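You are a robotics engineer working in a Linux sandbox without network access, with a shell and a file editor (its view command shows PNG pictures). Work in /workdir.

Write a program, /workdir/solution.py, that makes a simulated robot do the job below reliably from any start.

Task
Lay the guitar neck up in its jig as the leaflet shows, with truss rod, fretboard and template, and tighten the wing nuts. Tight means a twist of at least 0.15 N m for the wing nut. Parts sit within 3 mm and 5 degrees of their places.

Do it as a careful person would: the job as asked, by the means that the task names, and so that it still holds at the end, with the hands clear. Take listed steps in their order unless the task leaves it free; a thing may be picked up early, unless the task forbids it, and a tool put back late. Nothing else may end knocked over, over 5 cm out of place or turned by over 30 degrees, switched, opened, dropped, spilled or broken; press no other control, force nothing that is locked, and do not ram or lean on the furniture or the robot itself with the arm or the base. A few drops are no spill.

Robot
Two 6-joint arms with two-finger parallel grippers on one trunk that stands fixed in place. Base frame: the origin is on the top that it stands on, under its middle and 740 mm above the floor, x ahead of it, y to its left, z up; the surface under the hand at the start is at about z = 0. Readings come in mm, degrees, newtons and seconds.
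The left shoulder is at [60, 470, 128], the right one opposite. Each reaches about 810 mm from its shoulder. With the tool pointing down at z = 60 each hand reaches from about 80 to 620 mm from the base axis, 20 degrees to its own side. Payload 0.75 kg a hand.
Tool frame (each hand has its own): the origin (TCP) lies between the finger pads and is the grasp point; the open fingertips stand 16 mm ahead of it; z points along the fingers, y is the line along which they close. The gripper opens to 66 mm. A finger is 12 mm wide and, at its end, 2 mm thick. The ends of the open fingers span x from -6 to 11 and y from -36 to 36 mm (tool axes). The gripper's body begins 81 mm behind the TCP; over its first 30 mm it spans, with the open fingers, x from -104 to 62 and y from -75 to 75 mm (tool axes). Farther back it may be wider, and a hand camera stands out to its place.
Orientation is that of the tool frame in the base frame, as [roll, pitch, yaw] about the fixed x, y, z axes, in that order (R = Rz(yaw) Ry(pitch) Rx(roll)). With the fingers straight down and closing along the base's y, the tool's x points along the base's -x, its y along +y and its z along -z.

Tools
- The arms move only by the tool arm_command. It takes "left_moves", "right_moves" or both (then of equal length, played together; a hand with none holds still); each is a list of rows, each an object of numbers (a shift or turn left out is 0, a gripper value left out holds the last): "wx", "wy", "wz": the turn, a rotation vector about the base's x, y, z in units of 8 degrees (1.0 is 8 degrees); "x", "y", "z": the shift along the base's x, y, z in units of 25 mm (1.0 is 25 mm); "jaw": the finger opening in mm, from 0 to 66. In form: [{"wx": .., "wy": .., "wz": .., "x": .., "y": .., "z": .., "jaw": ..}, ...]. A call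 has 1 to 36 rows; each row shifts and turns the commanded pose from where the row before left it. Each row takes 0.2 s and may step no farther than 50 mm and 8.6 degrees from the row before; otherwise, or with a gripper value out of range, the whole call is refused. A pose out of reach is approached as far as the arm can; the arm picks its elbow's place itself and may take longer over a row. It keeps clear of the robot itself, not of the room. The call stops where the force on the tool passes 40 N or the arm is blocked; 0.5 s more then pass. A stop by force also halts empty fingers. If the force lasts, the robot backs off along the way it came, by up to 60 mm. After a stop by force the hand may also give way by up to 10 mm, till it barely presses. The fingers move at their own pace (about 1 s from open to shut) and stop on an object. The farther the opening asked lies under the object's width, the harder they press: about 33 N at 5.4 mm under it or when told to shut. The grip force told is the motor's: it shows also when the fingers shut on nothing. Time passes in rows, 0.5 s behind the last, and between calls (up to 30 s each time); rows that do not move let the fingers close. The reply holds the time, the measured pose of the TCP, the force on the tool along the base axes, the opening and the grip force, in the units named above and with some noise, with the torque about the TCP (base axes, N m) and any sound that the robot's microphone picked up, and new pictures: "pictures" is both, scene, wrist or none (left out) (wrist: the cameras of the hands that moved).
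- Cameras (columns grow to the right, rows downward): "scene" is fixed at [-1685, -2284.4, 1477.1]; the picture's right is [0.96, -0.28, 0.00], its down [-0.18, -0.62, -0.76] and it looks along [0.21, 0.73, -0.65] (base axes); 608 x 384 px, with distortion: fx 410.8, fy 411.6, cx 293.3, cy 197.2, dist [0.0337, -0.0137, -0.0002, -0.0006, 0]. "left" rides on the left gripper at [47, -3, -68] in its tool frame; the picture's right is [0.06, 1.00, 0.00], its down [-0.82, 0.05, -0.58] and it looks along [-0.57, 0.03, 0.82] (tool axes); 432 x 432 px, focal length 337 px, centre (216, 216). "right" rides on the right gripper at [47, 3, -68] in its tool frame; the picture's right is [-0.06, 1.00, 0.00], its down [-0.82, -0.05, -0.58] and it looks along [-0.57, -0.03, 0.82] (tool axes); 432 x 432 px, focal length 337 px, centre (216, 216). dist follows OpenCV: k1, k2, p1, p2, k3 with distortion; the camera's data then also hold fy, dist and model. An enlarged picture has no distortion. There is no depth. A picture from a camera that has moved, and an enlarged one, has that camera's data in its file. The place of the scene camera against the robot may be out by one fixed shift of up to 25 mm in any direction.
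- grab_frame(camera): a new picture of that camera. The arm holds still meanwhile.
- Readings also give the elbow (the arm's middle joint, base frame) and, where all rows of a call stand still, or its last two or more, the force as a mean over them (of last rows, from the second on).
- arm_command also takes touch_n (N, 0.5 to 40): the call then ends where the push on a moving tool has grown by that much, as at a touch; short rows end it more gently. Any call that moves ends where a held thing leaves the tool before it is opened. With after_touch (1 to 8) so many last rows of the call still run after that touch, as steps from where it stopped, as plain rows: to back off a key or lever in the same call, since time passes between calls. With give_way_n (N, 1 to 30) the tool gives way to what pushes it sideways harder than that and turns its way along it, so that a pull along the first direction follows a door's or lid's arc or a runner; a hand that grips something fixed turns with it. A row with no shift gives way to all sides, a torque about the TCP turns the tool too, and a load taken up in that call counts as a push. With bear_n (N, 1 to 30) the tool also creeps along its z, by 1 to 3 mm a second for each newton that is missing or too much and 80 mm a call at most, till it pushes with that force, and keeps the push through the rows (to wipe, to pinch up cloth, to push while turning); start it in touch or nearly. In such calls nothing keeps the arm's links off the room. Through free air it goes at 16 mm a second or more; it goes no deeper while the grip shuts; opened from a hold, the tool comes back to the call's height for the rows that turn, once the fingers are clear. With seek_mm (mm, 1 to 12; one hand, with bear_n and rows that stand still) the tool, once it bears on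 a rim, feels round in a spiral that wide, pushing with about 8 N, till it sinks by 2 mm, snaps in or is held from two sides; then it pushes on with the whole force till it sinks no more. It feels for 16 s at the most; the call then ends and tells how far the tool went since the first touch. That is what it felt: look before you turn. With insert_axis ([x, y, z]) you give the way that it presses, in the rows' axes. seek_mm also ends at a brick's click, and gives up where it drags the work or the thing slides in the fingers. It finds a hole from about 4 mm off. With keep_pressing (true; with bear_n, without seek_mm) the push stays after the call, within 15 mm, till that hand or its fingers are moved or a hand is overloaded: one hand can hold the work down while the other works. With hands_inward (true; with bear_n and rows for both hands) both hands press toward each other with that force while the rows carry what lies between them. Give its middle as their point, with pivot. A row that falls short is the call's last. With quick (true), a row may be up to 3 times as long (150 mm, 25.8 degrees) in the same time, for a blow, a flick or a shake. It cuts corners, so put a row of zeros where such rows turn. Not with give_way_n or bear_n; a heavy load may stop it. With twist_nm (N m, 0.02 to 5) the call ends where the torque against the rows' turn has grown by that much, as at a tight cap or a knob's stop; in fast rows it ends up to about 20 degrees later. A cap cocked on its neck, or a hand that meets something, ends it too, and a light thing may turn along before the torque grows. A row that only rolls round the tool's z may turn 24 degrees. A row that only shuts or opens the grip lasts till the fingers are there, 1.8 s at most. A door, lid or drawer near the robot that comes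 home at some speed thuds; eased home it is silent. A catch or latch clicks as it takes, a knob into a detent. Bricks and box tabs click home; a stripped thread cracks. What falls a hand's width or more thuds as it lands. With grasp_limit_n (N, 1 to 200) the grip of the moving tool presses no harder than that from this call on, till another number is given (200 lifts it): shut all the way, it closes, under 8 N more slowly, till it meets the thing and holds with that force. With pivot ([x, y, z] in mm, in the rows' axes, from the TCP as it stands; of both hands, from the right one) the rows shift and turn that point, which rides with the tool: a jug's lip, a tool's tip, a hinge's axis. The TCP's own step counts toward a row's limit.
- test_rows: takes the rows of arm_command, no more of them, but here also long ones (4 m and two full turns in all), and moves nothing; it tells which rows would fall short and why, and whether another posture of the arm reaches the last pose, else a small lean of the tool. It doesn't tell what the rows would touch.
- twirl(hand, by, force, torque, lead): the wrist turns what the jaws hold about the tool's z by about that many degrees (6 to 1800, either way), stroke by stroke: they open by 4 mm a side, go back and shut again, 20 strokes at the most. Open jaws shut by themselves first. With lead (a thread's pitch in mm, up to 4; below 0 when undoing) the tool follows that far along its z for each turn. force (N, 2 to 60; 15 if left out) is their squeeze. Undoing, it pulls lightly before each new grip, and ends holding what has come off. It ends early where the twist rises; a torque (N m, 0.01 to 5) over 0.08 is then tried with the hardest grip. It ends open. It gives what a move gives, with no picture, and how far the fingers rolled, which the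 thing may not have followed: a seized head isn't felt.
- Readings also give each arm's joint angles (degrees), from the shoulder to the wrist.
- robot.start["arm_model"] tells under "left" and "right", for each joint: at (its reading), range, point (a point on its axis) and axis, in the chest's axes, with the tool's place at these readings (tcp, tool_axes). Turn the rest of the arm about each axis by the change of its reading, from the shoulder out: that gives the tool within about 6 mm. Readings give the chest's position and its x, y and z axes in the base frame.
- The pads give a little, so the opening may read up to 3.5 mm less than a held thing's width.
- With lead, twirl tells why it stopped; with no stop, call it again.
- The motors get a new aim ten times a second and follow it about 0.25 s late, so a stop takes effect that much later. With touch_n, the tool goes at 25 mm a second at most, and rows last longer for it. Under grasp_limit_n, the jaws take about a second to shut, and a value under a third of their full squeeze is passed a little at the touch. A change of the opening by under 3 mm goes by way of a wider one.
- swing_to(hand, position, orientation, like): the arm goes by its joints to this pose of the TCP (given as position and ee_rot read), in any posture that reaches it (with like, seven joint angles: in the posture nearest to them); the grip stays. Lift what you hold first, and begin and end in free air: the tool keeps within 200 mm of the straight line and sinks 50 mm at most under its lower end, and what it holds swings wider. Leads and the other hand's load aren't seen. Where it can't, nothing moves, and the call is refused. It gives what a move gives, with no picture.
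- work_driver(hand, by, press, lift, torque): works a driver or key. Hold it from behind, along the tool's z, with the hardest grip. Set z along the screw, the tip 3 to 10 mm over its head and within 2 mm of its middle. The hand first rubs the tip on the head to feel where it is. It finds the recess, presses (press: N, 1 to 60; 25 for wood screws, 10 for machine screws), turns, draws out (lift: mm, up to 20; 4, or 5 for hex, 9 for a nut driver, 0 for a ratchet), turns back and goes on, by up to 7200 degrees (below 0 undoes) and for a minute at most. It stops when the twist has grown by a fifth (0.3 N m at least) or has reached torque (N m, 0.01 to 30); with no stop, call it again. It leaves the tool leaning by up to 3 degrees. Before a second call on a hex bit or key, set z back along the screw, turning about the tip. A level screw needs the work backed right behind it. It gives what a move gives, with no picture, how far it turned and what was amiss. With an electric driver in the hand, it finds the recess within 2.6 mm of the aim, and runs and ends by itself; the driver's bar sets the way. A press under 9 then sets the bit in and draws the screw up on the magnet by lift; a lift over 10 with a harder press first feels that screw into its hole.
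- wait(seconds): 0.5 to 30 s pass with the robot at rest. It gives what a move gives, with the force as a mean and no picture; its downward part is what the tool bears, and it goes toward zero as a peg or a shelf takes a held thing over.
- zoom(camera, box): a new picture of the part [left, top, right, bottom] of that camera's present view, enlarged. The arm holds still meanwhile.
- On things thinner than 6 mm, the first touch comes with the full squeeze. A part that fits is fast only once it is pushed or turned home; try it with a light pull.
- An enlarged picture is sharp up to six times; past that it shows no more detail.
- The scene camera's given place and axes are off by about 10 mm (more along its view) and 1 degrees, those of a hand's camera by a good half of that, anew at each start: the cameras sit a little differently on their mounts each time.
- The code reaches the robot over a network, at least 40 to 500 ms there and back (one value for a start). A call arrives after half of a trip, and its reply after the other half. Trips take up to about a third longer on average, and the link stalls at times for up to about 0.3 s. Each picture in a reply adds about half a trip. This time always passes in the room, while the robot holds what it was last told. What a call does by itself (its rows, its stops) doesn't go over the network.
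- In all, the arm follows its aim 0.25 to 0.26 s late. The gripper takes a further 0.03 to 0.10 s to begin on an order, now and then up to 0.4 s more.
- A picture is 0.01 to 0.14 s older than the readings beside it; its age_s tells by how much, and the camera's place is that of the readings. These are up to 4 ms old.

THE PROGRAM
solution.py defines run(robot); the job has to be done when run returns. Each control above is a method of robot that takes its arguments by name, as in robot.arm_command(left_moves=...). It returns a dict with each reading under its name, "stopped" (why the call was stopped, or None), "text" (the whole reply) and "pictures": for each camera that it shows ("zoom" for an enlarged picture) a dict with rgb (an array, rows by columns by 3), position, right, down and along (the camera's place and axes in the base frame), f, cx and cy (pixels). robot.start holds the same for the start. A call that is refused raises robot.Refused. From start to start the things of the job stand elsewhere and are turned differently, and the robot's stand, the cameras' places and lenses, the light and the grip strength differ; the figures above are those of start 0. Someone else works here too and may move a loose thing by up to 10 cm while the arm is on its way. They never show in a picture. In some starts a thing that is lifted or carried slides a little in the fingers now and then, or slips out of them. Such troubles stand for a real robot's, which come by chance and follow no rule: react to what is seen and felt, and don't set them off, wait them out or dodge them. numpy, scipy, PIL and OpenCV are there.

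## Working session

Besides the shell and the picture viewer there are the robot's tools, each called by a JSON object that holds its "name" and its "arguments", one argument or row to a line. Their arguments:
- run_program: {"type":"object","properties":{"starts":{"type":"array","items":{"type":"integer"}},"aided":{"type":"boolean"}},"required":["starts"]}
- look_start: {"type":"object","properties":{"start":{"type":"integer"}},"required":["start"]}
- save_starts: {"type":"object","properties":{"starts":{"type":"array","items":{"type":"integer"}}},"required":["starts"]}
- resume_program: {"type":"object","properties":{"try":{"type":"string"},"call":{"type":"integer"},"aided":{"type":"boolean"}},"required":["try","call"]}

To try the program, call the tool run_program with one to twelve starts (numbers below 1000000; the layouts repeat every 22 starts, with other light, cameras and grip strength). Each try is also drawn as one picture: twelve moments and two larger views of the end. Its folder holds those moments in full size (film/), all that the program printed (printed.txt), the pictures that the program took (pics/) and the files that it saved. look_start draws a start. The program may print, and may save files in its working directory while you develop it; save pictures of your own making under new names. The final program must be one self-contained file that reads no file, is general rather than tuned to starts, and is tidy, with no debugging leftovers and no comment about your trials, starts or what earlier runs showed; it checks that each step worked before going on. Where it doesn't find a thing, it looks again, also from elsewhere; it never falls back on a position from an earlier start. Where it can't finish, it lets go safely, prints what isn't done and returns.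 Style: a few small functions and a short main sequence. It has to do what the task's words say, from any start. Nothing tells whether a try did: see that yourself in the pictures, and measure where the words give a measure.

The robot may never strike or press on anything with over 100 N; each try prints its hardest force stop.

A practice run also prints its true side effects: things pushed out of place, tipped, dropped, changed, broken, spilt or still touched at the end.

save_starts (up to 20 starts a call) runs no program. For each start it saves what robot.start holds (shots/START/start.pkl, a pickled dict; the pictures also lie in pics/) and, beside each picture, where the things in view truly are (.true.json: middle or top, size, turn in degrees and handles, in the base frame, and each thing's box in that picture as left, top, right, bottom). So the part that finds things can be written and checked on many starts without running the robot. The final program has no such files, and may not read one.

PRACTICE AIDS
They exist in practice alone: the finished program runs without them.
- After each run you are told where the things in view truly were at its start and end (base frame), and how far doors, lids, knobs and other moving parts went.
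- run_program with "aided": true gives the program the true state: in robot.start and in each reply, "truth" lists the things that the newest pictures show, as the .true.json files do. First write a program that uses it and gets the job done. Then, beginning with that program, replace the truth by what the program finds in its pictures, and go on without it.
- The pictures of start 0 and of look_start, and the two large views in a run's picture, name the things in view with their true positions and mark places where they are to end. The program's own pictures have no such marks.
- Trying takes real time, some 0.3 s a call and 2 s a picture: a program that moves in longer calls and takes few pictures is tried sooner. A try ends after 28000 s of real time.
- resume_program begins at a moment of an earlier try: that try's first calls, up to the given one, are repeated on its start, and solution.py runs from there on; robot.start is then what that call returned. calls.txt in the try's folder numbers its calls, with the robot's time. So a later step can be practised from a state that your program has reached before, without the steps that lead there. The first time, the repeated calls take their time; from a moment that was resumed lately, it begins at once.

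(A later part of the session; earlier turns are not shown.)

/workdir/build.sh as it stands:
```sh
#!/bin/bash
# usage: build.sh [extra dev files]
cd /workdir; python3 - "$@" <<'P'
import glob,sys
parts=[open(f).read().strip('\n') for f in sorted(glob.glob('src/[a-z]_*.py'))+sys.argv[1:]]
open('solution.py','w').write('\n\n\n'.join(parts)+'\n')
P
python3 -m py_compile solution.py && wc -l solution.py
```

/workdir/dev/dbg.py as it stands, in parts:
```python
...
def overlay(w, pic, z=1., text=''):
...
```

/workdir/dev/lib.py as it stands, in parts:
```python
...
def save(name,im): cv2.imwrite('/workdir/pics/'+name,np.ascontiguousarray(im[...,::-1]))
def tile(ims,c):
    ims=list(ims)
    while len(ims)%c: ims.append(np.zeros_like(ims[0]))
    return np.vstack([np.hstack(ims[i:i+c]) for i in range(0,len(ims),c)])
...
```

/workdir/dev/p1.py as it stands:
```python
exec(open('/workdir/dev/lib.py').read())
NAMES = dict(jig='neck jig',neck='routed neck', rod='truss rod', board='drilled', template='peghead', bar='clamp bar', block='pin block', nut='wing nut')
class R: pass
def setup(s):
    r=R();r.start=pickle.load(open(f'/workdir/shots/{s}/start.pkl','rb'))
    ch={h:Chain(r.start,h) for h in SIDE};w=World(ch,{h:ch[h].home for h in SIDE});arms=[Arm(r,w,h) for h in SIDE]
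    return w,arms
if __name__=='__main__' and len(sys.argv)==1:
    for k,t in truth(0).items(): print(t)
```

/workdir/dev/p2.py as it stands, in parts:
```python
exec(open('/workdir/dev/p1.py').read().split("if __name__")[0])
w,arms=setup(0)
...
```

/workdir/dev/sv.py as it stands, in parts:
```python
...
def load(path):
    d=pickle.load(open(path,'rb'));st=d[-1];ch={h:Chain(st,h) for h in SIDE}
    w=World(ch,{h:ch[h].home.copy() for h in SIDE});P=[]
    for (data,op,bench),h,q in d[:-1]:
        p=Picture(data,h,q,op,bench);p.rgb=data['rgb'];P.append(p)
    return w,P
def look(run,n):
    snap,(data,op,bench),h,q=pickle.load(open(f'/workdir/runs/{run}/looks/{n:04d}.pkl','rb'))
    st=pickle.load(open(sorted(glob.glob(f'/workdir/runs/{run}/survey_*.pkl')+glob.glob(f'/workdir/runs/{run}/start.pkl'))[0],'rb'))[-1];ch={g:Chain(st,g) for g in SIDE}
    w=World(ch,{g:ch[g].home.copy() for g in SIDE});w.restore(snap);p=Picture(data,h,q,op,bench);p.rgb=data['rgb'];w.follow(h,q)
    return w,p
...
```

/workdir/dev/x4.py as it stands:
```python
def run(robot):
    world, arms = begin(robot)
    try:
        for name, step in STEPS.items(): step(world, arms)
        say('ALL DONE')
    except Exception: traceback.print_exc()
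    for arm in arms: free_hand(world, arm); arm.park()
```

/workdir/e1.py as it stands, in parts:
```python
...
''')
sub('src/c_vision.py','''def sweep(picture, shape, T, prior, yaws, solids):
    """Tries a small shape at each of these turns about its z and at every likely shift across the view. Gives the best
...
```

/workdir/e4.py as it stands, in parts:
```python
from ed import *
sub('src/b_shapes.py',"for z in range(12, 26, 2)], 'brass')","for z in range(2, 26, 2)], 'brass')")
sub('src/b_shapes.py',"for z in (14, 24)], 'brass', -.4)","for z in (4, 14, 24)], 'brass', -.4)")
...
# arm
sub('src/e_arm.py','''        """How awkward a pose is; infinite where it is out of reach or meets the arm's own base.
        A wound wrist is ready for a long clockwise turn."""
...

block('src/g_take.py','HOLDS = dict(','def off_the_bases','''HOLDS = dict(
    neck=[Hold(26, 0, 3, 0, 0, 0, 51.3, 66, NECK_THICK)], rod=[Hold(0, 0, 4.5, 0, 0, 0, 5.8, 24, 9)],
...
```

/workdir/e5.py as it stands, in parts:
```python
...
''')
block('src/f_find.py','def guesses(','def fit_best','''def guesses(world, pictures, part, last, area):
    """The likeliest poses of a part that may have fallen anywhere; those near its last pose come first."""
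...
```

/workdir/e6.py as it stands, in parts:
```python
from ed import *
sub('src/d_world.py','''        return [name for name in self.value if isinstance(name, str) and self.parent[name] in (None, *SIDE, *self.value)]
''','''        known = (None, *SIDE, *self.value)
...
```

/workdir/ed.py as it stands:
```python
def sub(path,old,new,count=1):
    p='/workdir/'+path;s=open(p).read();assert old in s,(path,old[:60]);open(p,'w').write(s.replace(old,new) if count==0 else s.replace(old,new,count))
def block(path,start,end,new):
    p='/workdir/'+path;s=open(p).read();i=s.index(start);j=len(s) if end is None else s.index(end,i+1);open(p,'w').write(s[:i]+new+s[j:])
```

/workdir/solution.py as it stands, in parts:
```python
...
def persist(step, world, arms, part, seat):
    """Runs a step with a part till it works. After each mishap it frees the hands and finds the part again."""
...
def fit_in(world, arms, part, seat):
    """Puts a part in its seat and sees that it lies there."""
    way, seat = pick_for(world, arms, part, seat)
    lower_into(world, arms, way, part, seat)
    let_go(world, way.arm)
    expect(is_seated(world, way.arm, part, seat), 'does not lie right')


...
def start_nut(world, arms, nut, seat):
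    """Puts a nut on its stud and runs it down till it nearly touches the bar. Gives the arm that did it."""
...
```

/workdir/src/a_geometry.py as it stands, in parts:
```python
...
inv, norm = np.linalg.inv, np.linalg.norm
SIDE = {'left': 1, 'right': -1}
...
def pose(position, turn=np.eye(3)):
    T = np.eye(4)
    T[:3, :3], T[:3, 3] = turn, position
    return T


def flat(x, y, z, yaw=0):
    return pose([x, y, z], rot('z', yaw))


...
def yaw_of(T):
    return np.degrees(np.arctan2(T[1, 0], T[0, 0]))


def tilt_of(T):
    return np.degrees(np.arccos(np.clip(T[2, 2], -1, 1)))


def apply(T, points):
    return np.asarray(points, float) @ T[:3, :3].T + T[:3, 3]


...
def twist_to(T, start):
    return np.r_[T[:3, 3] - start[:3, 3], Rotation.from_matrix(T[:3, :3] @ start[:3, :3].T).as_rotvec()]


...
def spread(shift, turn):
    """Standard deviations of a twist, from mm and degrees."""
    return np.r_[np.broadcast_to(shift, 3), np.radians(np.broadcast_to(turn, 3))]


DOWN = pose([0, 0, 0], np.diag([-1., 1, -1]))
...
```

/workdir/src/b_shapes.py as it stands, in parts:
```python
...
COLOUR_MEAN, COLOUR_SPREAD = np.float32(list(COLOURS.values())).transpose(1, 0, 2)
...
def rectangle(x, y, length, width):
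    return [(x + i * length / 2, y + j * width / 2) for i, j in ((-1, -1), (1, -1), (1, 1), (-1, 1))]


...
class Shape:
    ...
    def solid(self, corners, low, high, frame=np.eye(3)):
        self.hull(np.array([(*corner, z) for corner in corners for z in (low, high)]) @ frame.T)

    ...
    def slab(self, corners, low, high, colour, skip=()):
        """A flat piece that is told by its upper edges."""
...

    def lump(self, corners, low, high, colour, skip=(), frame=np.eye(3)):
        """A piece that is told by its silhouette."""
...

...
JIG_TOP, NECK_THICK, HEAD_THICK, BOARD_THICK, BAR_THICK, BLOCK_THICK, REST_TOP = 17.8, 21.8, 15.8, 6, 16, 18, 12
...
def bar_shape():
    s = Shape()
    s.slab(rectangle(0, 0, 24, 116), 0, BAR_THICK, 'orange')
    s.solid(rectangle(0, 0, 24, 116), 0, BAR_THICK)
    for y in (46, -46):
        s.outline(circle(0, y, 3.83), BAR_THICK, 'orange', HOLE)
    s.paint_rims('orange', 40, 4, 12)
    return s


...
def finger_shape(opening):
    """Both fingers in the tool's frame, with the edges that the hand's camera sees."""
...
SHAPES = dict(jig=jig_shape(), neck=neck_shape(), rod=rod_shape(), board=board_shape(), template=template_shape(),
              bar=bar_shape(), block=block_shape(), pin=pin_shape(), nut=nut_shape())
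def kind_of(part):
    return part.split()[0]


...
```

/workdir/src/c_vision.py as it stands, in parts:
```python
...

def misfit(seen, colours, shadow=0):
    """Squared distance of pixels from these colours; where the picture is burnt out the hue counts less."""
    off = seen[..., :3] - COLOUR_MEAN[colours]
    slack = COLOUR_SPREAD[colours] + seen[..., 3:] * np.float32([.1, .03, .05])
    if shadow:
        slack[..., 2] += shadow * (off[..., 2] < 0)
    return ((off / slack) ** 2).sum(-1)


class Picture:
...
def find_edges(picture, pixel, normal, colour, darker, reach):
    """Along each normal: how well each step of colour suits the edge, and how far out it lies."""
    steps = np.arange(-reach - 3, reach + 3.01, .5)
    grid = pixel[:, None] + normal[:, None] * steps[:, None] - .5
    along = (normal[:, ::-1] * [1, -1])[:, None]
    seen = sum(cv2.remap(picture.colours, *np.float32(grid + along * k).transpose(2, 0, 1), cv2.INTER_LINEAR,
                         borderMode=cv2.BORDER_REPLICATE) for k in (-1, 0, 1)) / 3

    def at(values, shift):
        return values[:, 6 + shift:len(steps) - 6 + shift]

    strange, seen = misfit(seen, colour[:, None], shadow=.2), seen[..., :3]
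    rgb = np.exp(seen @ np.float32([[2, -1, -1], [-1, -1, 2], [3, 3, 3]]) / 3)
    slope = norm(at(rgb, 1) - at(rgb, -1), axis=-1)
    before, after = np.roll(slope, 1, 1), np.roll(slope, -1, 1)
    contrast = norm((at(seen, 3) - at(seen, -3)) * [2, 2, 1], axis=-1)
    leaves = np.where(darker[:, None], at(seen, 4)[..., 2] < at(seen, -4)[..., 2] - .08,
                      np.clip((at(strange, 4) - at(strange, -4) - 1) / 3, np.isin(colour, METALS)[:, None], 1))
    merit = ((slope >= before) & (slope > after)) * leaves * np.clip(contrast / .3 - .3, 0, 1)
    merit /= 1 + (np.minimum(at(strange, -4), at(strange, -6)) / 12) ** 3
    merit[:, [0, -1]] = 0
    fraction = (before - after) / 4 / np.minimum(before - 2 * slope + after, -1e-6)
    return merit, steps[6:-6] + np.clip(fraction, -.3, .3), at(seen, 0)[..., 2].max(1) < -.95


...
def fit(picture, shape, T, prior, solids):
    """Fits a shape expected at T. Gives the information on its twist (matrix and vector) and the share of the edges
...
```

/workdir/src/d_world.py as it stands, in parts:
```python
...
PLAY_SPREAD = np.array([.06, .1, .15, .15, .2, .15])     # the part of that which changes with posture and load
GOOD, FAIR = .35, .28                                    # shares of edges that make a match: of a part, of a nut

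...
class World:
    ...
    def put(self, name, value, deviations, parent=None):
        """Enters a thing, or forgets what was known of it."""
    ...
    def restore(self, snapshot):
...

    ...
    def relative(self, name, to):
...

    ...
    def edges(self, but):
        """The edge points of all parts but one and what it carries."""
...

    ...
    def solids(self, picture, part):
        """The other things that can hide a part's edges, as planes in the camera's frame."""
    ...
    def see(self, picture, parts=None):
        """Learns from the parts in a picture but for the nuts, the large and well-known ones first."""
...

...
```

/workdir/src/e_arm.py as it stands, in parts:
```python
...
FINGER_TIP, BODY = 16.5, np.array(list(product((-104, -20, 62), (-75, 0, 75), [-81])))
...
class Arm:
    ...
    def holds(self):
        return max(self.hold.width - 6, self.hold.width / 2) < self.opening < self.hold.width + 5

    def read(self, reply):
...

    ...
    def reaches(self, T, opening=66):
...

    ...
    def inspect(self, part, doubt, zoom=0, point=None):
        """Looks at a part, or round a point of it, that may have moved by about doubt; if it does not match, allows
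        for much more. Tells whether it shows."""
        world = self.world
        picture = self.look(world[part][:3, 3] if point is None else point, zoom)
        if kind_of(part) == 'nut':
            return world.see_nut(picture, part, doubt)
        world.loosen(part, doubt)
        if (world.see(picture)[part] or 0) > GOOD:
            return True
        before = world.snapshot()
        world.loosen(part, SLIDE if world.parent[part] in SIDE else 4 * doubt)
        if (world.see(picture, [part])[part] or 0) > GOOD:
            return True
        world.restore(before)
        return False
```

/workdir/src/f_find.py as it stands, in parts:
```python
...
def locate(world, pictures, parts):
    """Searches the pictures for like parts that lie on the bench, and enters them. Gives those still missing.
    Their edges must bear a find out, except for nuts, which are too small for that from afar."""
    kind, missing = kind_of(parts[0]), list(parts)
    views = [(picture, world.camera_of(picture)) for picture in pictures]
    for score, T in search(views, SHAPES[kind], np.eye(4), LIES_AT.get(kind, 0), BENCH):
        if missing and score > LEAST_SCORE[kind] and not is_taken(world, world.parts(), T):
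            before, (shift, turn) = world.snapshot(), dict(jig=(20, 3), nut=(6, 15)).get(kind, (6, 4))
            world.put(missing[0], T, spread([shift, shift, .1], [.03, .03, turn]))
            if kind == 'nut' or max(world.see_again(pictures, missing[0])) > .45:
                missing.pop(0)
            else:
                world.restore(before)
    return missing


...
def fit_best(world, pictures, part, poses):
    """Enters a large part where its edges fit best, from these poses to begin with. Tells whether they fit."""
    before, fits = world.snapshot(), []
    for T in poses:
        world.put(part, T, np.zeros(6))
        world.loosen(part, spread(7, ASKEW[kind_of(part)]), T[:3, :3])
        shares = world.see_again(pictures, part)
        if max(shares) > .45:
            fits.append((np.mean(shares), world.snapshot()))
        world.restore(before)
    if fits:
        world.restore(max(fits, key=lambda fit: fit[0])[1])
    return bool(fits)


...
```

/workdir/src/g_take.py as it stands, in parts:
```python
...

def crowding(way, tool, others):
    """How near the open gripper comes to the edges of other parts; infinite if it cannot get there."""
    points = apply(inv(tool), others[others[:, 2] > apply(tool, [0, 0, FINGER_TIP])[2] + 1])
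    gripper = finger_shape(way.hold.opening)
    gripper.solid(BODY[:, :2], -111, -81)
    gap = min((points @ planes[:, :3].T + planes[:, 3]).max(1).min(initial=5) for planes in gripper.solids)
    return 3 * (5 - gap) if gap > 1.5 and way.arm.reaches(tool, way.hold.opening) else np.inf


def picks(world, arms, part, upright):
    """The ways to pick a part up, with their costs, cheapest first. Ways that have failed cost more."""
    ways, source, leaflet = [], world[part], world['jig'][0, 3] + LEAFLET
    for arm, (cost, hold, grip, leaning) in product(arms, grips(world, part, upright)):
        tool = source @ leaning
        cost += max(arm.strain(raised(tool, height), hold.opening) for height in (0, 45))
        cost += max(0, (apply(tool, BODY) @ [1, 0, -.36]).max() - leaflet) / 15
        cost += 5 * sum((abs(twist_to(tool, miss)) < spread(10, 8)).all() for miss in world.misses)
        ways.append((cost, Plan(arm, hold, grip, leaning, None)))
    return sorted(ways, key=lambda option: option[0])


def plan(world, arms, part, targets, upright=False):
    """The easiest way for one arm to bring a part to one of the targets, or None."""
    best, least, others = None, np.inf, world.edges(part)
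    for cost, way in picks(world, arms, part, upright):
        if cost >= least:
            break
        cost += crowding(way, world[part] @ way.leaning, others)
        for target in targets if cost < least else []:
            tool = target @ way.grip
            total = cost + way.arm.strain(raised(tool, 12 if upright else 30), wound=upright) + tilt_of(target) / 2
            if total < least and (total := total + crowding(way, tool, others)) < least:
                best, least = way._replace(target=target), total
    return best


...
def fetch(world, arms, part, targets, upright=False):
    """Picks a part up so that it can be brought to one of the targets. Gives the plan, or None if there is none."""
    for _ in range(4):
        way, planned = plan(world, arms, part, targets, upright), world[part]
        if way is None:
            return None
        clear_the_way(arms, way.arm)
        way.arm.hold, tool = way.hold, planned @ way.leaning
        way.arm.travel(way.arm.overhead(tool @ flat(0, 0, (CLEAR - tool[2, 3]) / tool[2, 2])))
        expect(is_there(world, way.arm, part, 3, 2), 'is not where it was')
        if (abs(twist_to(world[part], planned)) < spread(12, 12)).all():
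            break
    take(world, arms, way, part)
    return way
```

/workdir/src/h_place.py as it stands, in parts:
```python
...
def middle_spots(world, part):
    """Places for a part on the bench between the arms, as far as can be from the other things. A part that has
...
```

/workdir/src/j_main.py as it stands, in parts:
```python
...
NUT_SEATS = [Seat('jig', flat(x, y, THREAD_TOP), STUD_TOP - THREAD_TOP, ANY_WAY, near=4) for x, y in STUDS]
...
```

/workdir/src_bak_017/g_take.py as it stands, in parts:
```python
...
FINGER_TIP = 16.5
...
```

View /workdir/pics/a.png

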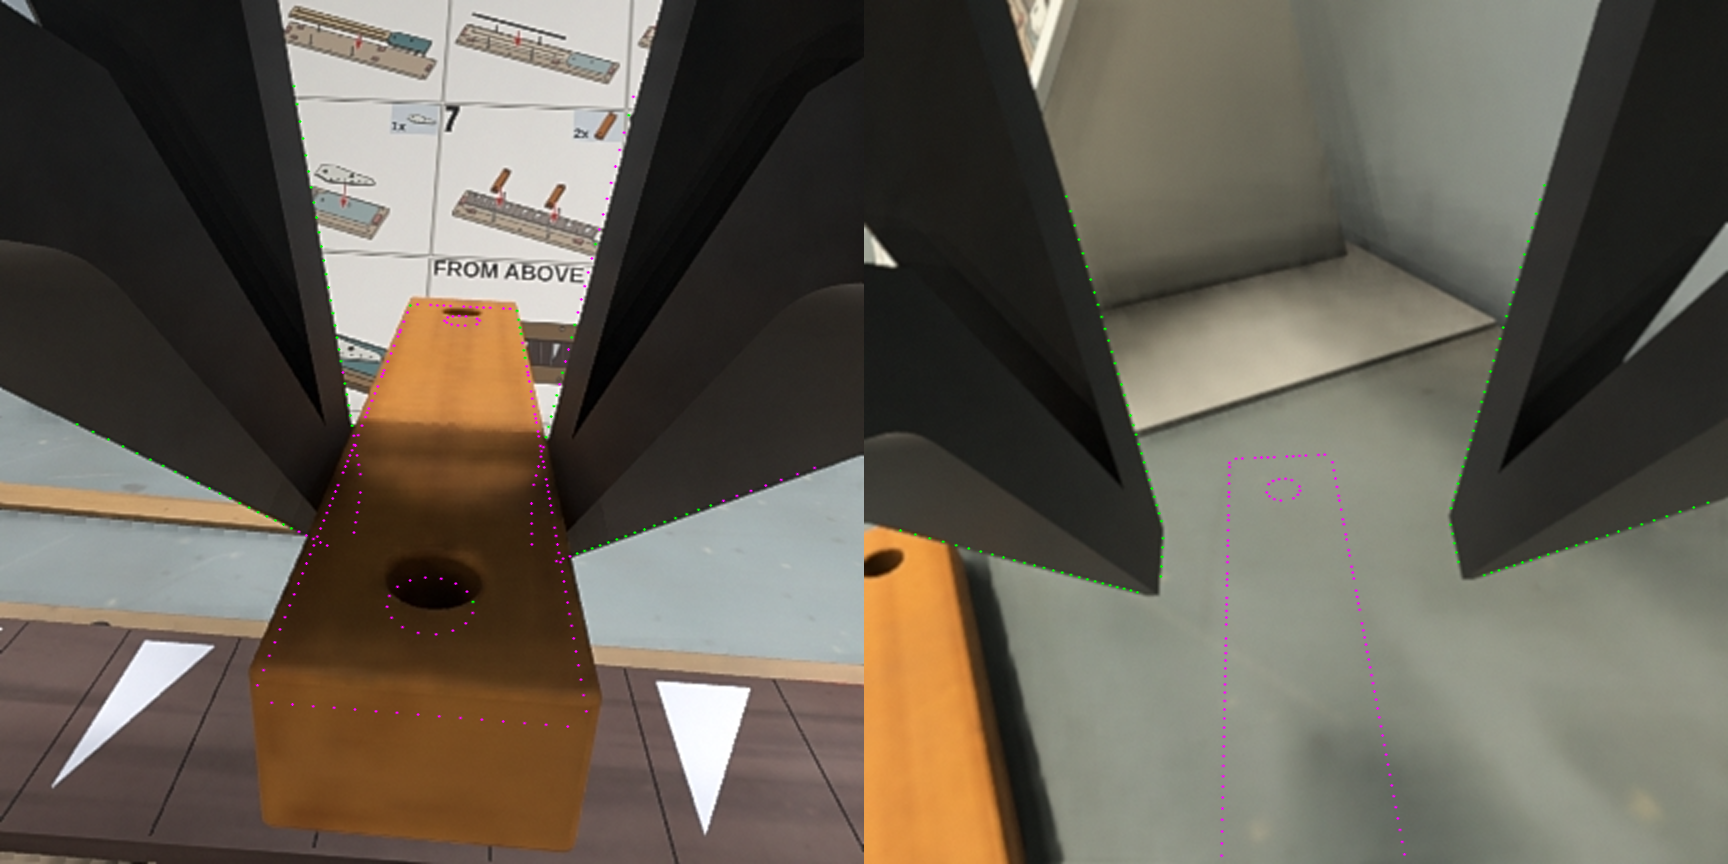

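```bash
cd /workdir && cat > dev/reg.py <<'E'
# reg.py out.pkl glob... : shares and poses for stored looks
exec(open('/workdir/dev/sv.py').read())
import os
from multiprocessing import Pool
cv2.setNumThreads(1)
def one(f):
    run,n=f.split('/')[-3],int(f[-8:-4]);w,p=look(run,n);r=w.see(p)
    return (run,n),{k:(v,w.relative(k,(p.hand,'camera'))[0],w.parent[k]) for k,v in r.items() if v is not None}
fs=sorted(f for g in sys.argv[2:] for f in glob.glob(f'/workdir/runs/{g}/looks/*.pkl'))
with Pool(2) as P: R=dict(P.map(one,fs,8))
pickle.dump(R,open(sys.argv[1],'wb'))
E
cat > dev/cmp.py <<'E'
exec(open('/workdir/dev/lib.py').read())
from collections import defaultdict
A,B=(pickle.load(open(f,'rb')) for f in sys.argv[1:3]);S=defaultdict(list)
for key in A:
    for k in A[key]:
        if k in B.get(key,{}):
            a,b=A[key][k],B[key][k];c=SHAPES[kind_of(k)].edges[:,:3];d=abs(apply(a[1],c)-apply(b[1],c)).max()
            S[kind_of(k),a[2] in SIDE].append((a[0],b[0],d))
            if (a[2] in SIDE and d>1) or (b[0]<a[0]-.2 and a[0]>.35 and b[0]<.4): print(key,k,a[2],f'{a[0]:.2f} {b[0]:.2f} d {d:.1f}')
for k,v in sorted(S.items()): v=np.array(v);print(k,len(v),'mean',v[:,:2].mean(0),'fail',(v[:,:2]<.35).sum(0),'d50/95',np.percentile(v[:,2],[50,95]))
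E
export OMP_NUM_THREADS=1; time python3 dev/reg.py /tmp/A.pkl '022_*' '019_start[03]'
python3 - <<'E'
from ed import *
sub('src/c_vision.py','''def misfit(seen, colours, shadow=0):
    """Squared distance of pixels from these colours; where the picture is burnt out the hue counts less."""''','''def misfit(seen, colours, shadow=False):
    """Squared distance of pixels from these colours. Where the picture is burnt out the hue counts less; in shadow
    the brightness does, above all for strong colours."""''')
sub('src/c_vision.py','''        slack[..., 2] += shadow * (off[..., 2] < 0)''','''        slack[..., 2] += np.maximum(.2, norm(COLOUR_MEAN[colours, :2], axis=-1)) * (off[..., 2] < 0)''')
sub('src/c_vision.py','shadow=.2)','shadow=True)')
E
python3 dev/reg.py /tmp/B.pkl '022_*' '019_start[03]'; python3 dev/cmp.py /tmp/A.pkl /tmp/B.pkl
```

```text
('019_start0', 99) rod left 0.73 0.72 d 1.4
('019_start3', 130) rod left 1.00 1.00 d 7.4
('019_start3', 136) rod left 1.00 0.95 d 1.0
('019_start3', 339) pin 0 neck 0.74 0.34 d 0.1
('019_start3', 424) jig None 0.67 0.38 d 0.1
('019_start3', 693) jig None 0.59 0.27 d 0.9
('022_start1', 125) rod neck 0.74 0.13 d 0.3
('022_start1', 305) bar 0 left 0.23 0.97 d 1.0
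('022_start19', 551) board neck 1.00 0.04 d 1.5
('022_start21', 70) bar 1 None 1.00 0.26 d 0.3
('022_start21', 124) rod neck 0.75 0.39 d 0.0
('bar', False) 487 mean [0.74 0.74] fail [70 69] d50/95 [0.01 0.11]
('bar', True) 62 mean [0.77 0.79] fail [14 13] d50/95 [0.01 0.05]
('block', False) 73 mean [0.84 0.84] fail [9 9] d50/95 [0.01 0.08]
('block', True) 4 mean [1. 1.] fail [0 0] d50/95 [0.01 0.03]
('board', False) 373 mean [0.86 0.86] fail [12 13] d50/95 [0.   0.11]
('board', True) 40 mean [0.92 0.92] fail [0 0] d50/95 [0.   0.02]
('jig', False) 579 mean [0.7  0.73] fail [82 72] d50/95 [0.01 0.16]
('neck', False) 398 mean [0.84 0.84] fail [25 25] d50/95 [0.01 0.11]
('neck', True) 33 mean [0.91 0.91] fail [0 0] d50/95 [0.   0.04]
('pin', False) 86 mean [0.89 0.9 ] fail [3 4] d50/95 [0.   0.06]
('pin', True) 43 mean [0.83 0.85] fail [0 0] d50/95 [0.07 0.58]
('rod', False) 106 mean [0.85 0.84] fail [9 9] d50/95 [0.02 0.24]
('rod', True) 45 mean [0.91 0.9 ] fail [1 1] d50/95 [0.07 0.97]
('template', False) 114 mean [0.8 0.8] fail [12 11] d50/95 [0.01 0.07]
('template', True) 16 mean [0.7  0.71] fail [2 1] d50/95 [0.02 0.45]
real	2m31.310s
user	4m44.926s
sys	0m10.390s
```

```bash
cd /workdir && cat > dev/c2.py <<'E'
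exec(open('/workdir/dev/sv.py').read())
A,B=(pickle.load(open(f,'rb')) for f in('/tmp/A.pkl','/tmp/B.pkl'))
print([(k,n,round(v[0],2),round(B[k][n][0],2)) for k in A for n,v in A[k].items() if v[2] in SIDE and v[0]<.5 and n in B[k]])
ims=[]
w,p=look('022_start1',337);part='bar 1'
T,sl=w.relative(part,(p.hand,'camera'));pr=sl@w.cov@sl.T;print(np.sqrt(pr.diagonal())*[1,1,1,57,57,57])
old=visible_edges;seq=[]
def ve(pic,sh,T,so): seq.append(T);return old(pic,sh,T,so)
visible_edges=ve
r=fit(p,SHAPES['bar'],T,pr+np.diag(spread(.12,.04)**2),w.solids(p,part));print(r[2]);visible_edges=old
for X in seq:
    print(twist_to(X,T)*[1,1,1,57,57,57])
    w.value[part]=w.value[p.hand,'camera']@X;ims.append(overlay(w,p,1.4,parts=[part]))
save('a.png',tile(ims,3))
E
OMP_NUM_THREADS=1 python3 dev/c2.py
```

```text
[(('019_start0', 70), 'rod', np.float64(0.08), np.float64(0.08)), (('019_start0', 315), 'bar 1', np.float64(0.38), np.float64(0.38)), (('019_start3', 104), 'rod', np.float64(0.37), np.float64(0.36)), (('022_start1', 305), 'bar 0', np.float64(0.23), np.float64(0.97)), (('022_start1', 337), 'bar 1', np.float64(0.23), np.float64(0.23)), (('022_start1', 339), 'bar 1', np.float64(0.1), np.float64(0.12)), (('022_start1', 340), 'bar 1', np.float64(0.14), np.float64(0.14)), (('022_start1', 345), 'bar 1', np.float64(0.21), np.float64(0.13)), (('022_start1', 347), 'bar 1', np.float64(0.08), np.float64(0.13)), (('022_start1', 348), 'bar 1', np.float64(0.09), np.float64(0.09)), (('022_start1', 355), 'bar 1', np.float64(0.18), np.float64(0.17)), (('022_start1', 358), 'bar 1', np.float64(0.16), np.float64(0.15)), (('022_start1', 359), 'bar 1', np.float64(0.15), np.float64(0.15)), (('022_start1', 368), 'bar 1', np.float64(0.24), np.float64(0.16)), (('022_start1', 370), 'bar 1', np.float64(0.12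), np.float64(0.21)), (('022_start1', 371), 'bar 1', np.float64(0.16), np.float64(0.13)), (('022_start1', 383), 'bar 1', np.float64(0.23), np.float64(0.23)), (('022_start12', 36), 'neck', np.float64(0.43), np.float64(0.43)), (('022_start21', 228), 'template', np.float64(0.31), np.float64(0.31)), (('022_start21', 239), 'template', np.float64(0.3), np.float64(0.38)), (('022_start21', 241), 'template', np.float64(0.43), np.float64(0.5))]
[0.57 2.01 1.7  2.49 0.96 0.88]
0.2275504467540571
[0. 0. 0. 0. 0. 0.]
[-0.24  1.11  0.13  1.12  0.21  0.29]
[-0.05  1.98 -2.63  0.75  0.3   0.11]
[-0.06  1.93 -2.49  0.79  0.27  0.01]
[-0.06  1.92 -2.44  0.79  0.27  0.  ]
```

View /workdir/pics/a.png

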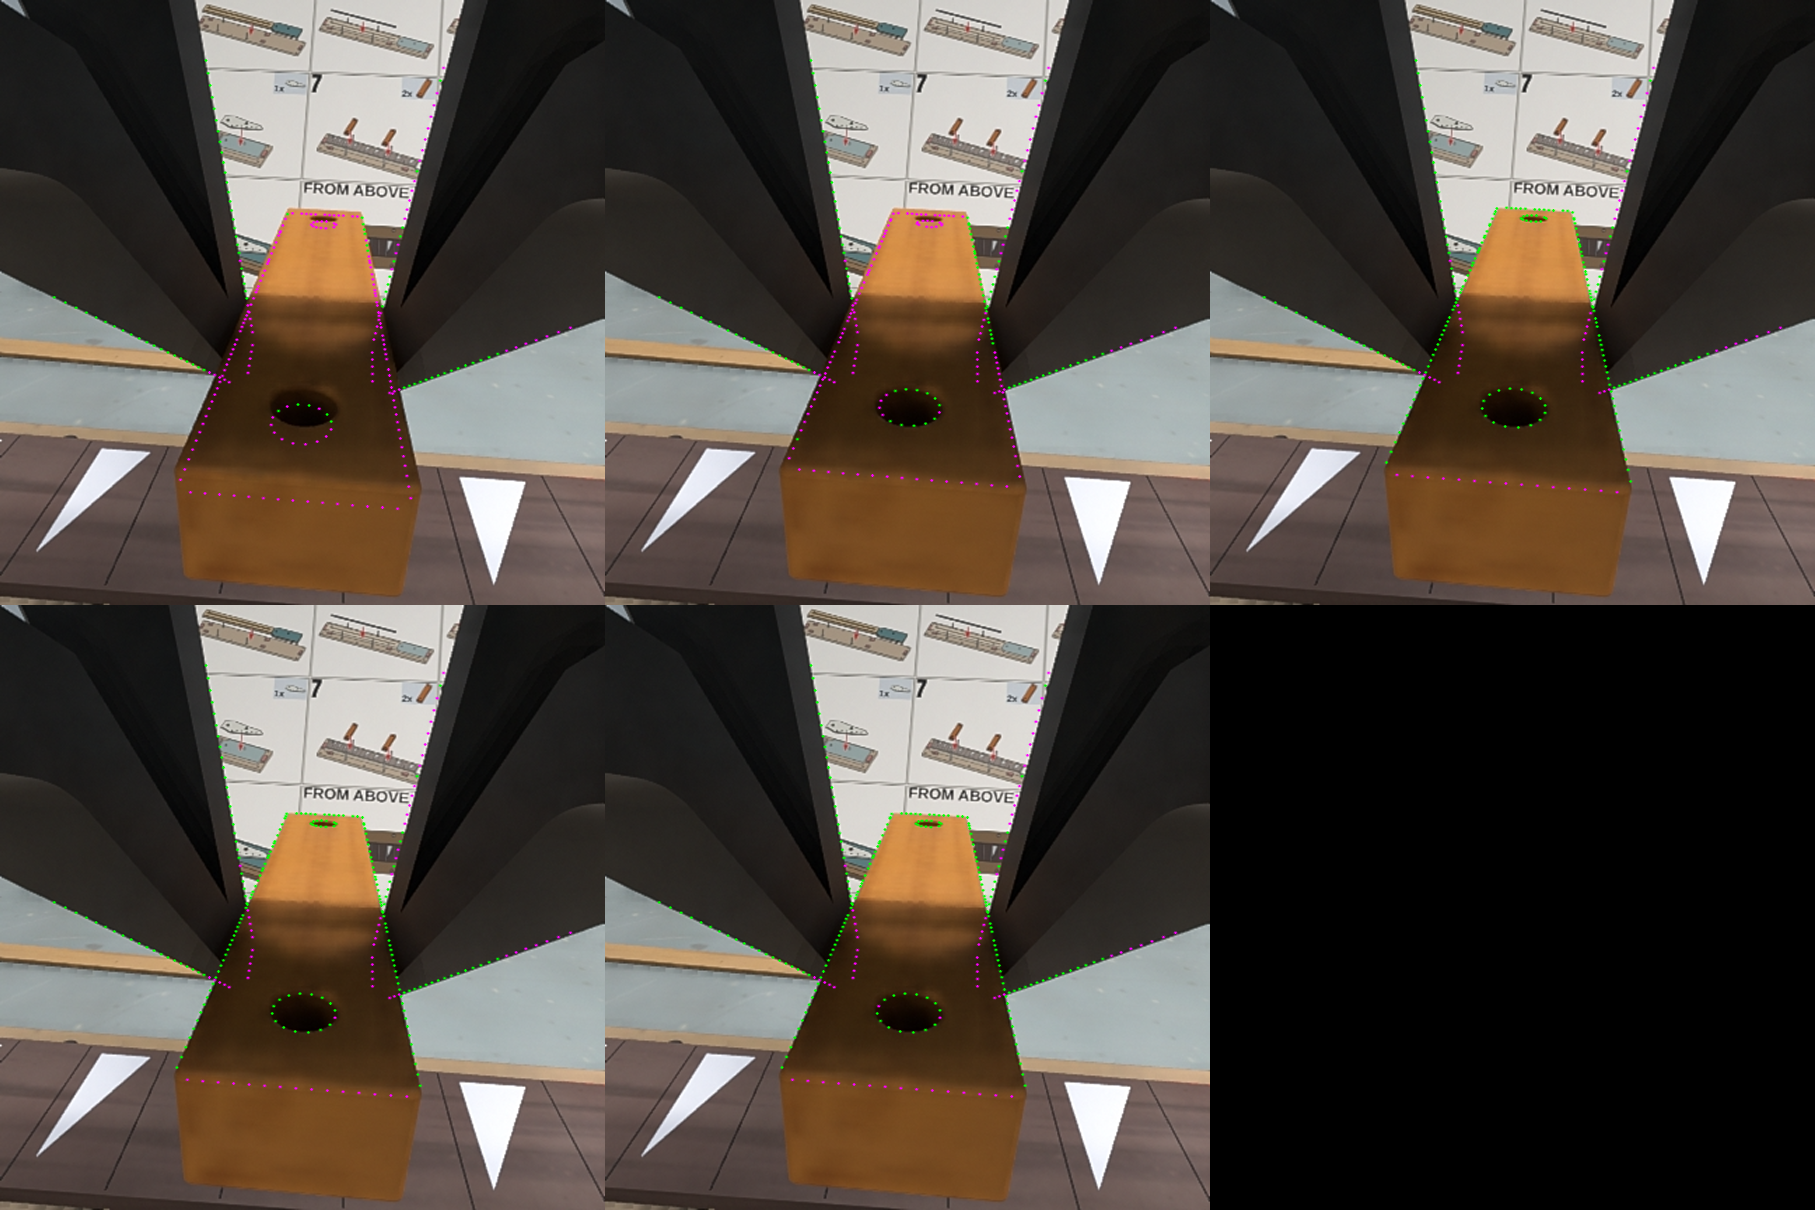

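```bash
cd /workdir && python3 - <<'E'
from ed import *
sub('src/c_vision.py',"at(seen, 0)[..., 2].max(1) < -.95","seen[:, :8, 2].max(1) < -.95")
sub('src/c_vision.py','''    """Along each normal: how well each step of colour suits the edge, and how far out it lies."""''','''    """Along each normal: how well each step of colour suits the edge, how far out it lies, and whether the part is
    too dark there to tell."""''')
sub('src/d_world.py',"GOOD, FAIR = .35, .28                                    # shares of edges that make a match: of a part, of a nut",
"GOOD, SURE, FAIR = .35, .45, .28      # shares of edges that make a match: as a rule, after a wide search, of a nut")
sub('src/e_arm.py',"        if (world.see(picture, [part])[part] or 0) > GOOD:","        if (world.see(picture, [part])[part] or 0) > SURE:")
sub('src/f_find.py',"missing[0])) > .45:","missing[0])) > SURE:")
sub('src/f_find.py',"if max(shares) > .45:","if max(shares) > SURE:")
E
export OMP_NUM_THREADS=1; python3 dev/reg.py /tmp/C.pkl '022_*' '019_start[03]'; python3 dev/cmp.py /tmp/B.pkl /tmp/C.pkl; python3 - <<'E'
import pickle
A,B=(pickle.load(open(f,'rb')) for f in('/tmp/B.pkl','/tmp/C.pkl'))
print([(k[0][4:],k[1],n,float(round(v[0],2)),float(round(B[k][n][0],2))) for k in A for n,v in A[k].items() if n in B[k] and v[0]<.35<B[k][n][0]])
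E
```

```text
('019_start0', 99) neck jig 0.61 0.28 d 0.6
('019_start0', 99) rod left 0.72 0.70 d 2.5
('022_start21', 643) neck jig 0.68 0.34 d 1.9
('bar', False) 487 mean [0.74 0.74] fail [69 69] d50/95 [0. 0.]
('bar', True) 62 mean [0.79 0.79] fail [13 13] d50/95 [0. 0.]
('block', False) 73 mean [0.84 0.84] fail [9 9] d50/95 [0. 0.]
('block', True) 4 mean [1. 1.] fail [0 0] d50/95 [0. 0.]
('board', False) 373 mean [0.86 0.87] fail [13 10] d50/95 [0. 0.]
('board', True) 40 mean [0.92 0.92] fail [0 0] d50/95 [0. 0.]
('jig', False) 579 mean [0.73 0.75] fail [72 63] d50/95 [0. 0.]
('neck', False) 399 mean [0.84 0.84] fail [26 26] d50/95 [0. 0.]
('neck', True) 33 mean [0.91 0.91] fail [0 0] d50/95 [0. 0.]
('pin', False) 84 mean [0.92 0.93] fail [2 1] d50/95 [0. 0.]
('pin', True) 43 mean [0.85 0.8 ] fail [0 0] d50/95 [0. 0.]
('rod', False) 107 mean [0.83 0.83] fail [9 9] d50/95 [0. 0.]
('rod', True) 45 mean [0.9 0.9] fail [1 1] d50/95 [0.   0.07]
('template', False) 115 mean [0.8 0.8] fail [11 11] d50/95 [0. 0.]
('template', True) 16 mean [0.71 0.74] fail [1 1] d50/95 [0. 0.]
[('start0', 236, 'jig', 0.2, 0.69), ('start0', 294, 'jig', 0.22, 1.0), ('start0', 421, 'board', 0.15, 0.7), ('start0', 642, 'bar 1', 0.21, 0.68), ('start3', 103, 'jig', 0.2, 0.91), ('start3', 136, 'jig', 0.13, 0.78), ('start1', 355, 'board', 0.35, 0.37), ('start1', 697, 'jig', 0.24, 0.66), ('start12', 237, 'neck', 0.16, 1.0), ('start12', 259, 'neck', 0.14, 0.56), ('start19', 224, 'jig', 0.05, 1.0), ('start19', 608, 'jig', 0.35, 0.35), ('start21', 335, 'jig', 0.25, 1.0), ('start21', 643, 'jig', 0.31, 0.49), ('start21', 643, 'board', 0.06, 0.79), ('start21', 643, 'pin 1', 0.24, 0.84)]
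```

```bash
cd /workdir && cat > dev/c3.py <<'E'
exec(open('/workdir/dev/sv.py').read())
w,p=look('022_start1',337);part='bar 1'
print(p.colours[76:110:2,216,2])
T,sl=w.relative(part,(p.hand,'camera'));pr=sl@w.cov@sl.T
print(fit(p,SHAPES['bar'],T,pr+np.diag(spread(.12,.04)**2),w.solids(p,part))[2])
E
OMP_NUM_THREADS=1 python3 dev/c3.py
```

```text
[-0.86 -0.84 -0.85 -0.86 -0.87 -0.84 -0.82 -0.88 -0.95 -1.04 -1.15 -1.2  -1.26 -1.3  -1.32 -1.32 -1.3 ]
0.2275504467540571
```

```bash
cd /workdir && python3 - <<'E'
from ed import *
sub('src/c_vision.py',"seen[:, :8, 2].max(1) < -.95","seen[:, :13, 2].mean(1) < -.95")
sub('src/b_shapes.py',"""    s.slab(rectangle(0, 0, 24, 116), 0, BAR_THICK, 'orange')
    s.solid(rectangle(0, 0, 24, 116), 0, BAR_THICK)
""","""    s.lump(rectangle(0, 0, 24, 116), 0, BAR_THICK, 'orange')
""")
E
export OMP_NUM_THREADS=1; python3 dev/c3.py; python3 dev/reg.py /tmp/D.pkl '022_*' '019_start[03]'; python3 dev/cmp.py /tmp/C.pkl /tmp/D.pkl
```

```text
[-0.86 -0.84 -0.85 -0.86 -0.87 -0.84 -0.82 -0.88 -0.95 -1.04 -1.15 -1.2  -1.26 -1.3  -1.32 -1.32 -1.3 ]
0.9999999999999986
('019_start0', 99) rod left 0.70 0.91 d 2.6
('019_start0', 291) bar 0 jig 0.66 0.32 d 1.2
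('019_start0', 366) bar 0 jig 0.51 0.20 d 0.0
('019_start0', 421) board neck 0.70 0.15 d 0.1
('019_start0', 497) bar 1 jig 0.83 0.28 d 0.1
('019_start0', 642) board neck 1.00 0.10 d 0.6
('019_start3', 445) bar 1 jig 0.63 0.29 d 0.2
('019_start3', 525) bar 0 jig 0.80 0.29 d 0.0
('019_start3', 591) bar 0 jig 0.70 0.32 d 0.2
('019_start3', 693) bar 0 jig 0.66 0.18 d 0.5
('022_start1', 337) bar 1 left 0.23 1.00 d 2.9
('022_start1', 359) bar 1 left 0.15 0.40 d 1.8
('022_start12', 237) neck jig 1.00 0.28 d 0.2
('022_start19', 376) bar 0 jig 0.72 0.40 d 0.1
('022_start19', 379) bar 0 jig 0.42 0.19 d 0.2
('022_start19', 389) bar 0 jig 0.73 0.35 d 0.1
('022_start19', 390) bar 0 jig 0.56 0.24 d 0.1
('022_start21', 169) bar 0 None 0.65 0.22 d 0.2
('022_start21', 675) bar 0 jig 0.83 0.10 d 0.2
('bar', False) 485 mean [0.74 0.78] fail [69 61] d50/95 [0.14 0.43]
('bar', True) 62 mean [0.79 0.81] fail [13  8] d50/95 [0.   0.15]
('block', False) 73 mean [0.84 0.83] fail [9 9] d50/95 [0.   0.21]
('block', True) 4 mean [1. 1.] fail [0 0] d50/95 [0.   0.01]
('board', False) 373 mean [0.87 0.87] fail [10 12] d50/95 [0.03 0.34]
('board', True) 40 mean [0.92 0.92] fail [0 0] d50/95 [0.   0.04]
('jig', False) 579 mean [0.75 0.76] fail [63 60] d50/95 [0.03 0.44]
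('neck', False) 399 mean [0.84 0.84] fail [26 26] d50/95 [0.02 0.31]
('neck', True) 33 mean [0.91 0.91] fail [0 0] d50/95 [0.   0.01]
('pin', False) 81 mean [0.94 0.94] fail [1 1] d50/95 [0.   0.06]
('pin', True) 43 mean [0.8  0.89] fail [0 0] d50/95 [0. 0.]
('rod', False) 107 mean [0.83 0.84] fail [9 8] d50/95 [0.   0.17]
('rod', True) 45 mean [0.9  0.93] fail [1 1] d50/95 [0.   0.05]
('template', False) 115 mean [0.8 0.8] fail [11 11] d50/95 [0.06 0.3 ]
('template', True) 16 mean [0.74 0.74] fail [1 1] d50/95 [0. 0.]
```

```bash
cd /workdir && python3 - <<'E'
from ed import *
block('src/g_take.py','def crowding(','def picks','''def crowding(way, tool, others, picking=True):
    """How near the open gripper comes to the edges of other parts; infinite if it cannot get there. When it picks,
    none of them may lie between the fingers either."""
    points = apply(inv(tool), others[others[:, 2] > apply(tool, [0, 0, FINGER_TIP])[2] + 1])
    gripper = finger_shape(way.hold.opening)
    gripper.solid(BODY[:, :2], -111, -81)
    if picking:
        gripper.solid(rectangle(2, 0, 9, way.hold.opening), 0, FINGER_TIP)
    gap = min((points @ planes[:, :3].T + planes[:, 3]).max(1).min(initial=5) for planes in gripper.solids)
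    return 3 * (5 - gap) if gap > 1.5 and way.arm.reaches(tool, way.hold.opening) else np.inf


''')
sub('src/g_take.py','total + crowding(way, tool, others))','total + crowding(way, tool, others, False))')
sub('src/g_take.py','cost += 5 * sum(','cost += 10 * sum(')
sub('src/g_take.py','''        if (abs(twist_to(world[part], planned)) < spread(12, 12)).all():
            break
''','''        has_room = crowding(way, world[part] @ way.leaning, world.edges(part)) < np.inf
        if has_room and (abs(twist_to(world[part], planned)) < spread(12, 12)).all():
            break
''')
E
cat > dev/p3.py <<'E'
exec(open('/workdir/dev/p1.py').read().split("if __name__")[0])
w,arms=setup(12)
w.restore(pickle.load(open('/workdir/runs/022_start12/cp_374.pkl','rb'))[0])
seat=NUT_SEATS[0];T=[w['jig']@seat.pose@flat(0,0,0,s) for s in seat.spins]
for x,y,a in[(294.2,40,112),(296,37.5,-67.5),(295,40,90),(292,40,100),(287,40,0),(289,40,45)]:
    w.put('nut 3',flat(x,y,0,a),spread(1,1))
    for p in plan(w,arms,'nut 3',T,True),plan(w,arms,'nut 3',middle_spots(w,'nut 3')):
        print(x,y,a,p and (p.arm.hand,p.hold,(p.leaning@DOWN)[:3,3],yaw_of(p.leaning@DOWN),tilt_of(p.leaning@DOWN)))
E
OMP_NUM_THREADS=1 python3 dev/p3.py; ./build.sh dev/dbg.py dev/x4.py
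```

```text
294.2 40 112 None
294.2 40 112 ('left', Hold(x=13, y=0, height=10, yaw=0, slide=0, skew=0, width=3.5, opening=12, top=18), array([12. ,  0. , 26.5]), np.float64(180.0), np.float64(0.0))
296 37.5 -67.5 None
296 37.5 -67.5 ('left', Hold(x=-13, y=0, height=10, yaw=0, slide=0, skew=0, width=3.5, opening=12, top=18), array([-14.88,   0.  ,  27.09]), np.float64(0.0), np.float64(9.999999999999975))
295 40 90 None
295 40 90 ('left', Hold(x=0, y=0, height=10, yaw=90, slide=0, skew=12, width=34, opening=44, top=18), array([ 0.  ,  6.58, 26.5 ]), np.float64(89.99999999999999), np.float64(20.00000000000001))
292 40 100 None
292 40 100 ('left', Hold(x=0, y=0, height=10, yaw=90, slide=0, skew=12, width=34, opening=44, top=18), array([ 0.8 ,  3.77, 26.74]), np.float64(78.0), np.float64(10.000000000000012))
287 40 0 ('left', Hold(x=0, y=0, height=0, yaw=0, slide=0, skew=20, width=14.2, opening=28, top=18), array([-1. ,  0. , 16.5]), np.float64(180.0), np.float64(0.0))
287 40 0 ('left', Hold(x=0, y=0, height=0, yaw=0, slide=0, skew=20, width=14.2, opening=28, top=18), array([-1. ,  0. , 16.5]), np.float64(180.0), np.float64(0.0))
289 40 45 None
289 40 45 ('right', Hold(x=0, y=0, height=0, yaw=0, slide=0, skew=20, width=14.2, opening=28, top=18), array([-7.38,  0.  , 16.79]), np.float64(0.0), np.float64(29.999999999999993))
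1932 solution.py
```

```bash
cd /workdir && sed -i 's|self.hold.width / 2) < self.opening|self.hold.width / 3) < self.opening|' src/e_arm.py && ./build.sh dev/dbg.py dev/x4.py && cat > rep.sh <<'E'
#!/bin/bash
# rep.sh NNN : short report of a batch
for d in /workdir/runs/$1_start*; do echo "== $(basename $d)"; grep -hE "MISHAP|FOUND|SET DOWN|VISIT .* False|FIT BEST .* False|REFUSED|INSERT .* False|SEATED .* False|Error|Trouble|ALL DONE|ON STUD .* False" $d/printed.txt | sed 's/ < fit_in.*//; s/ < start_nut.*//; s/ < persist.*//; s/ est (.*//; s/ wanted.*//' | cut -c1-150; done
E
chmod +x rep.sh; sed -i "s/^    for arm in arms: free_hand(world, arm); arm.park()/    for arm in arms: free_hand(world, arm); arm.park()\n    print('.' * 3000)/" dev/x4.py; ./build.sh dev/dbg.py dev/x4.py; tail -9 solution.py
```

```text
1932 solution.py
1933 solution.py

def run(robot):
    world, arms = begin(robot)
    try:
        for name, step in STEPS.items(): step(world, arms)
        say('ALL DONE')
    except Exception: traceback.print_exc()
    for arm in arms: free_hand(world, arm); arm.park()
    print('.' * 3000)
```

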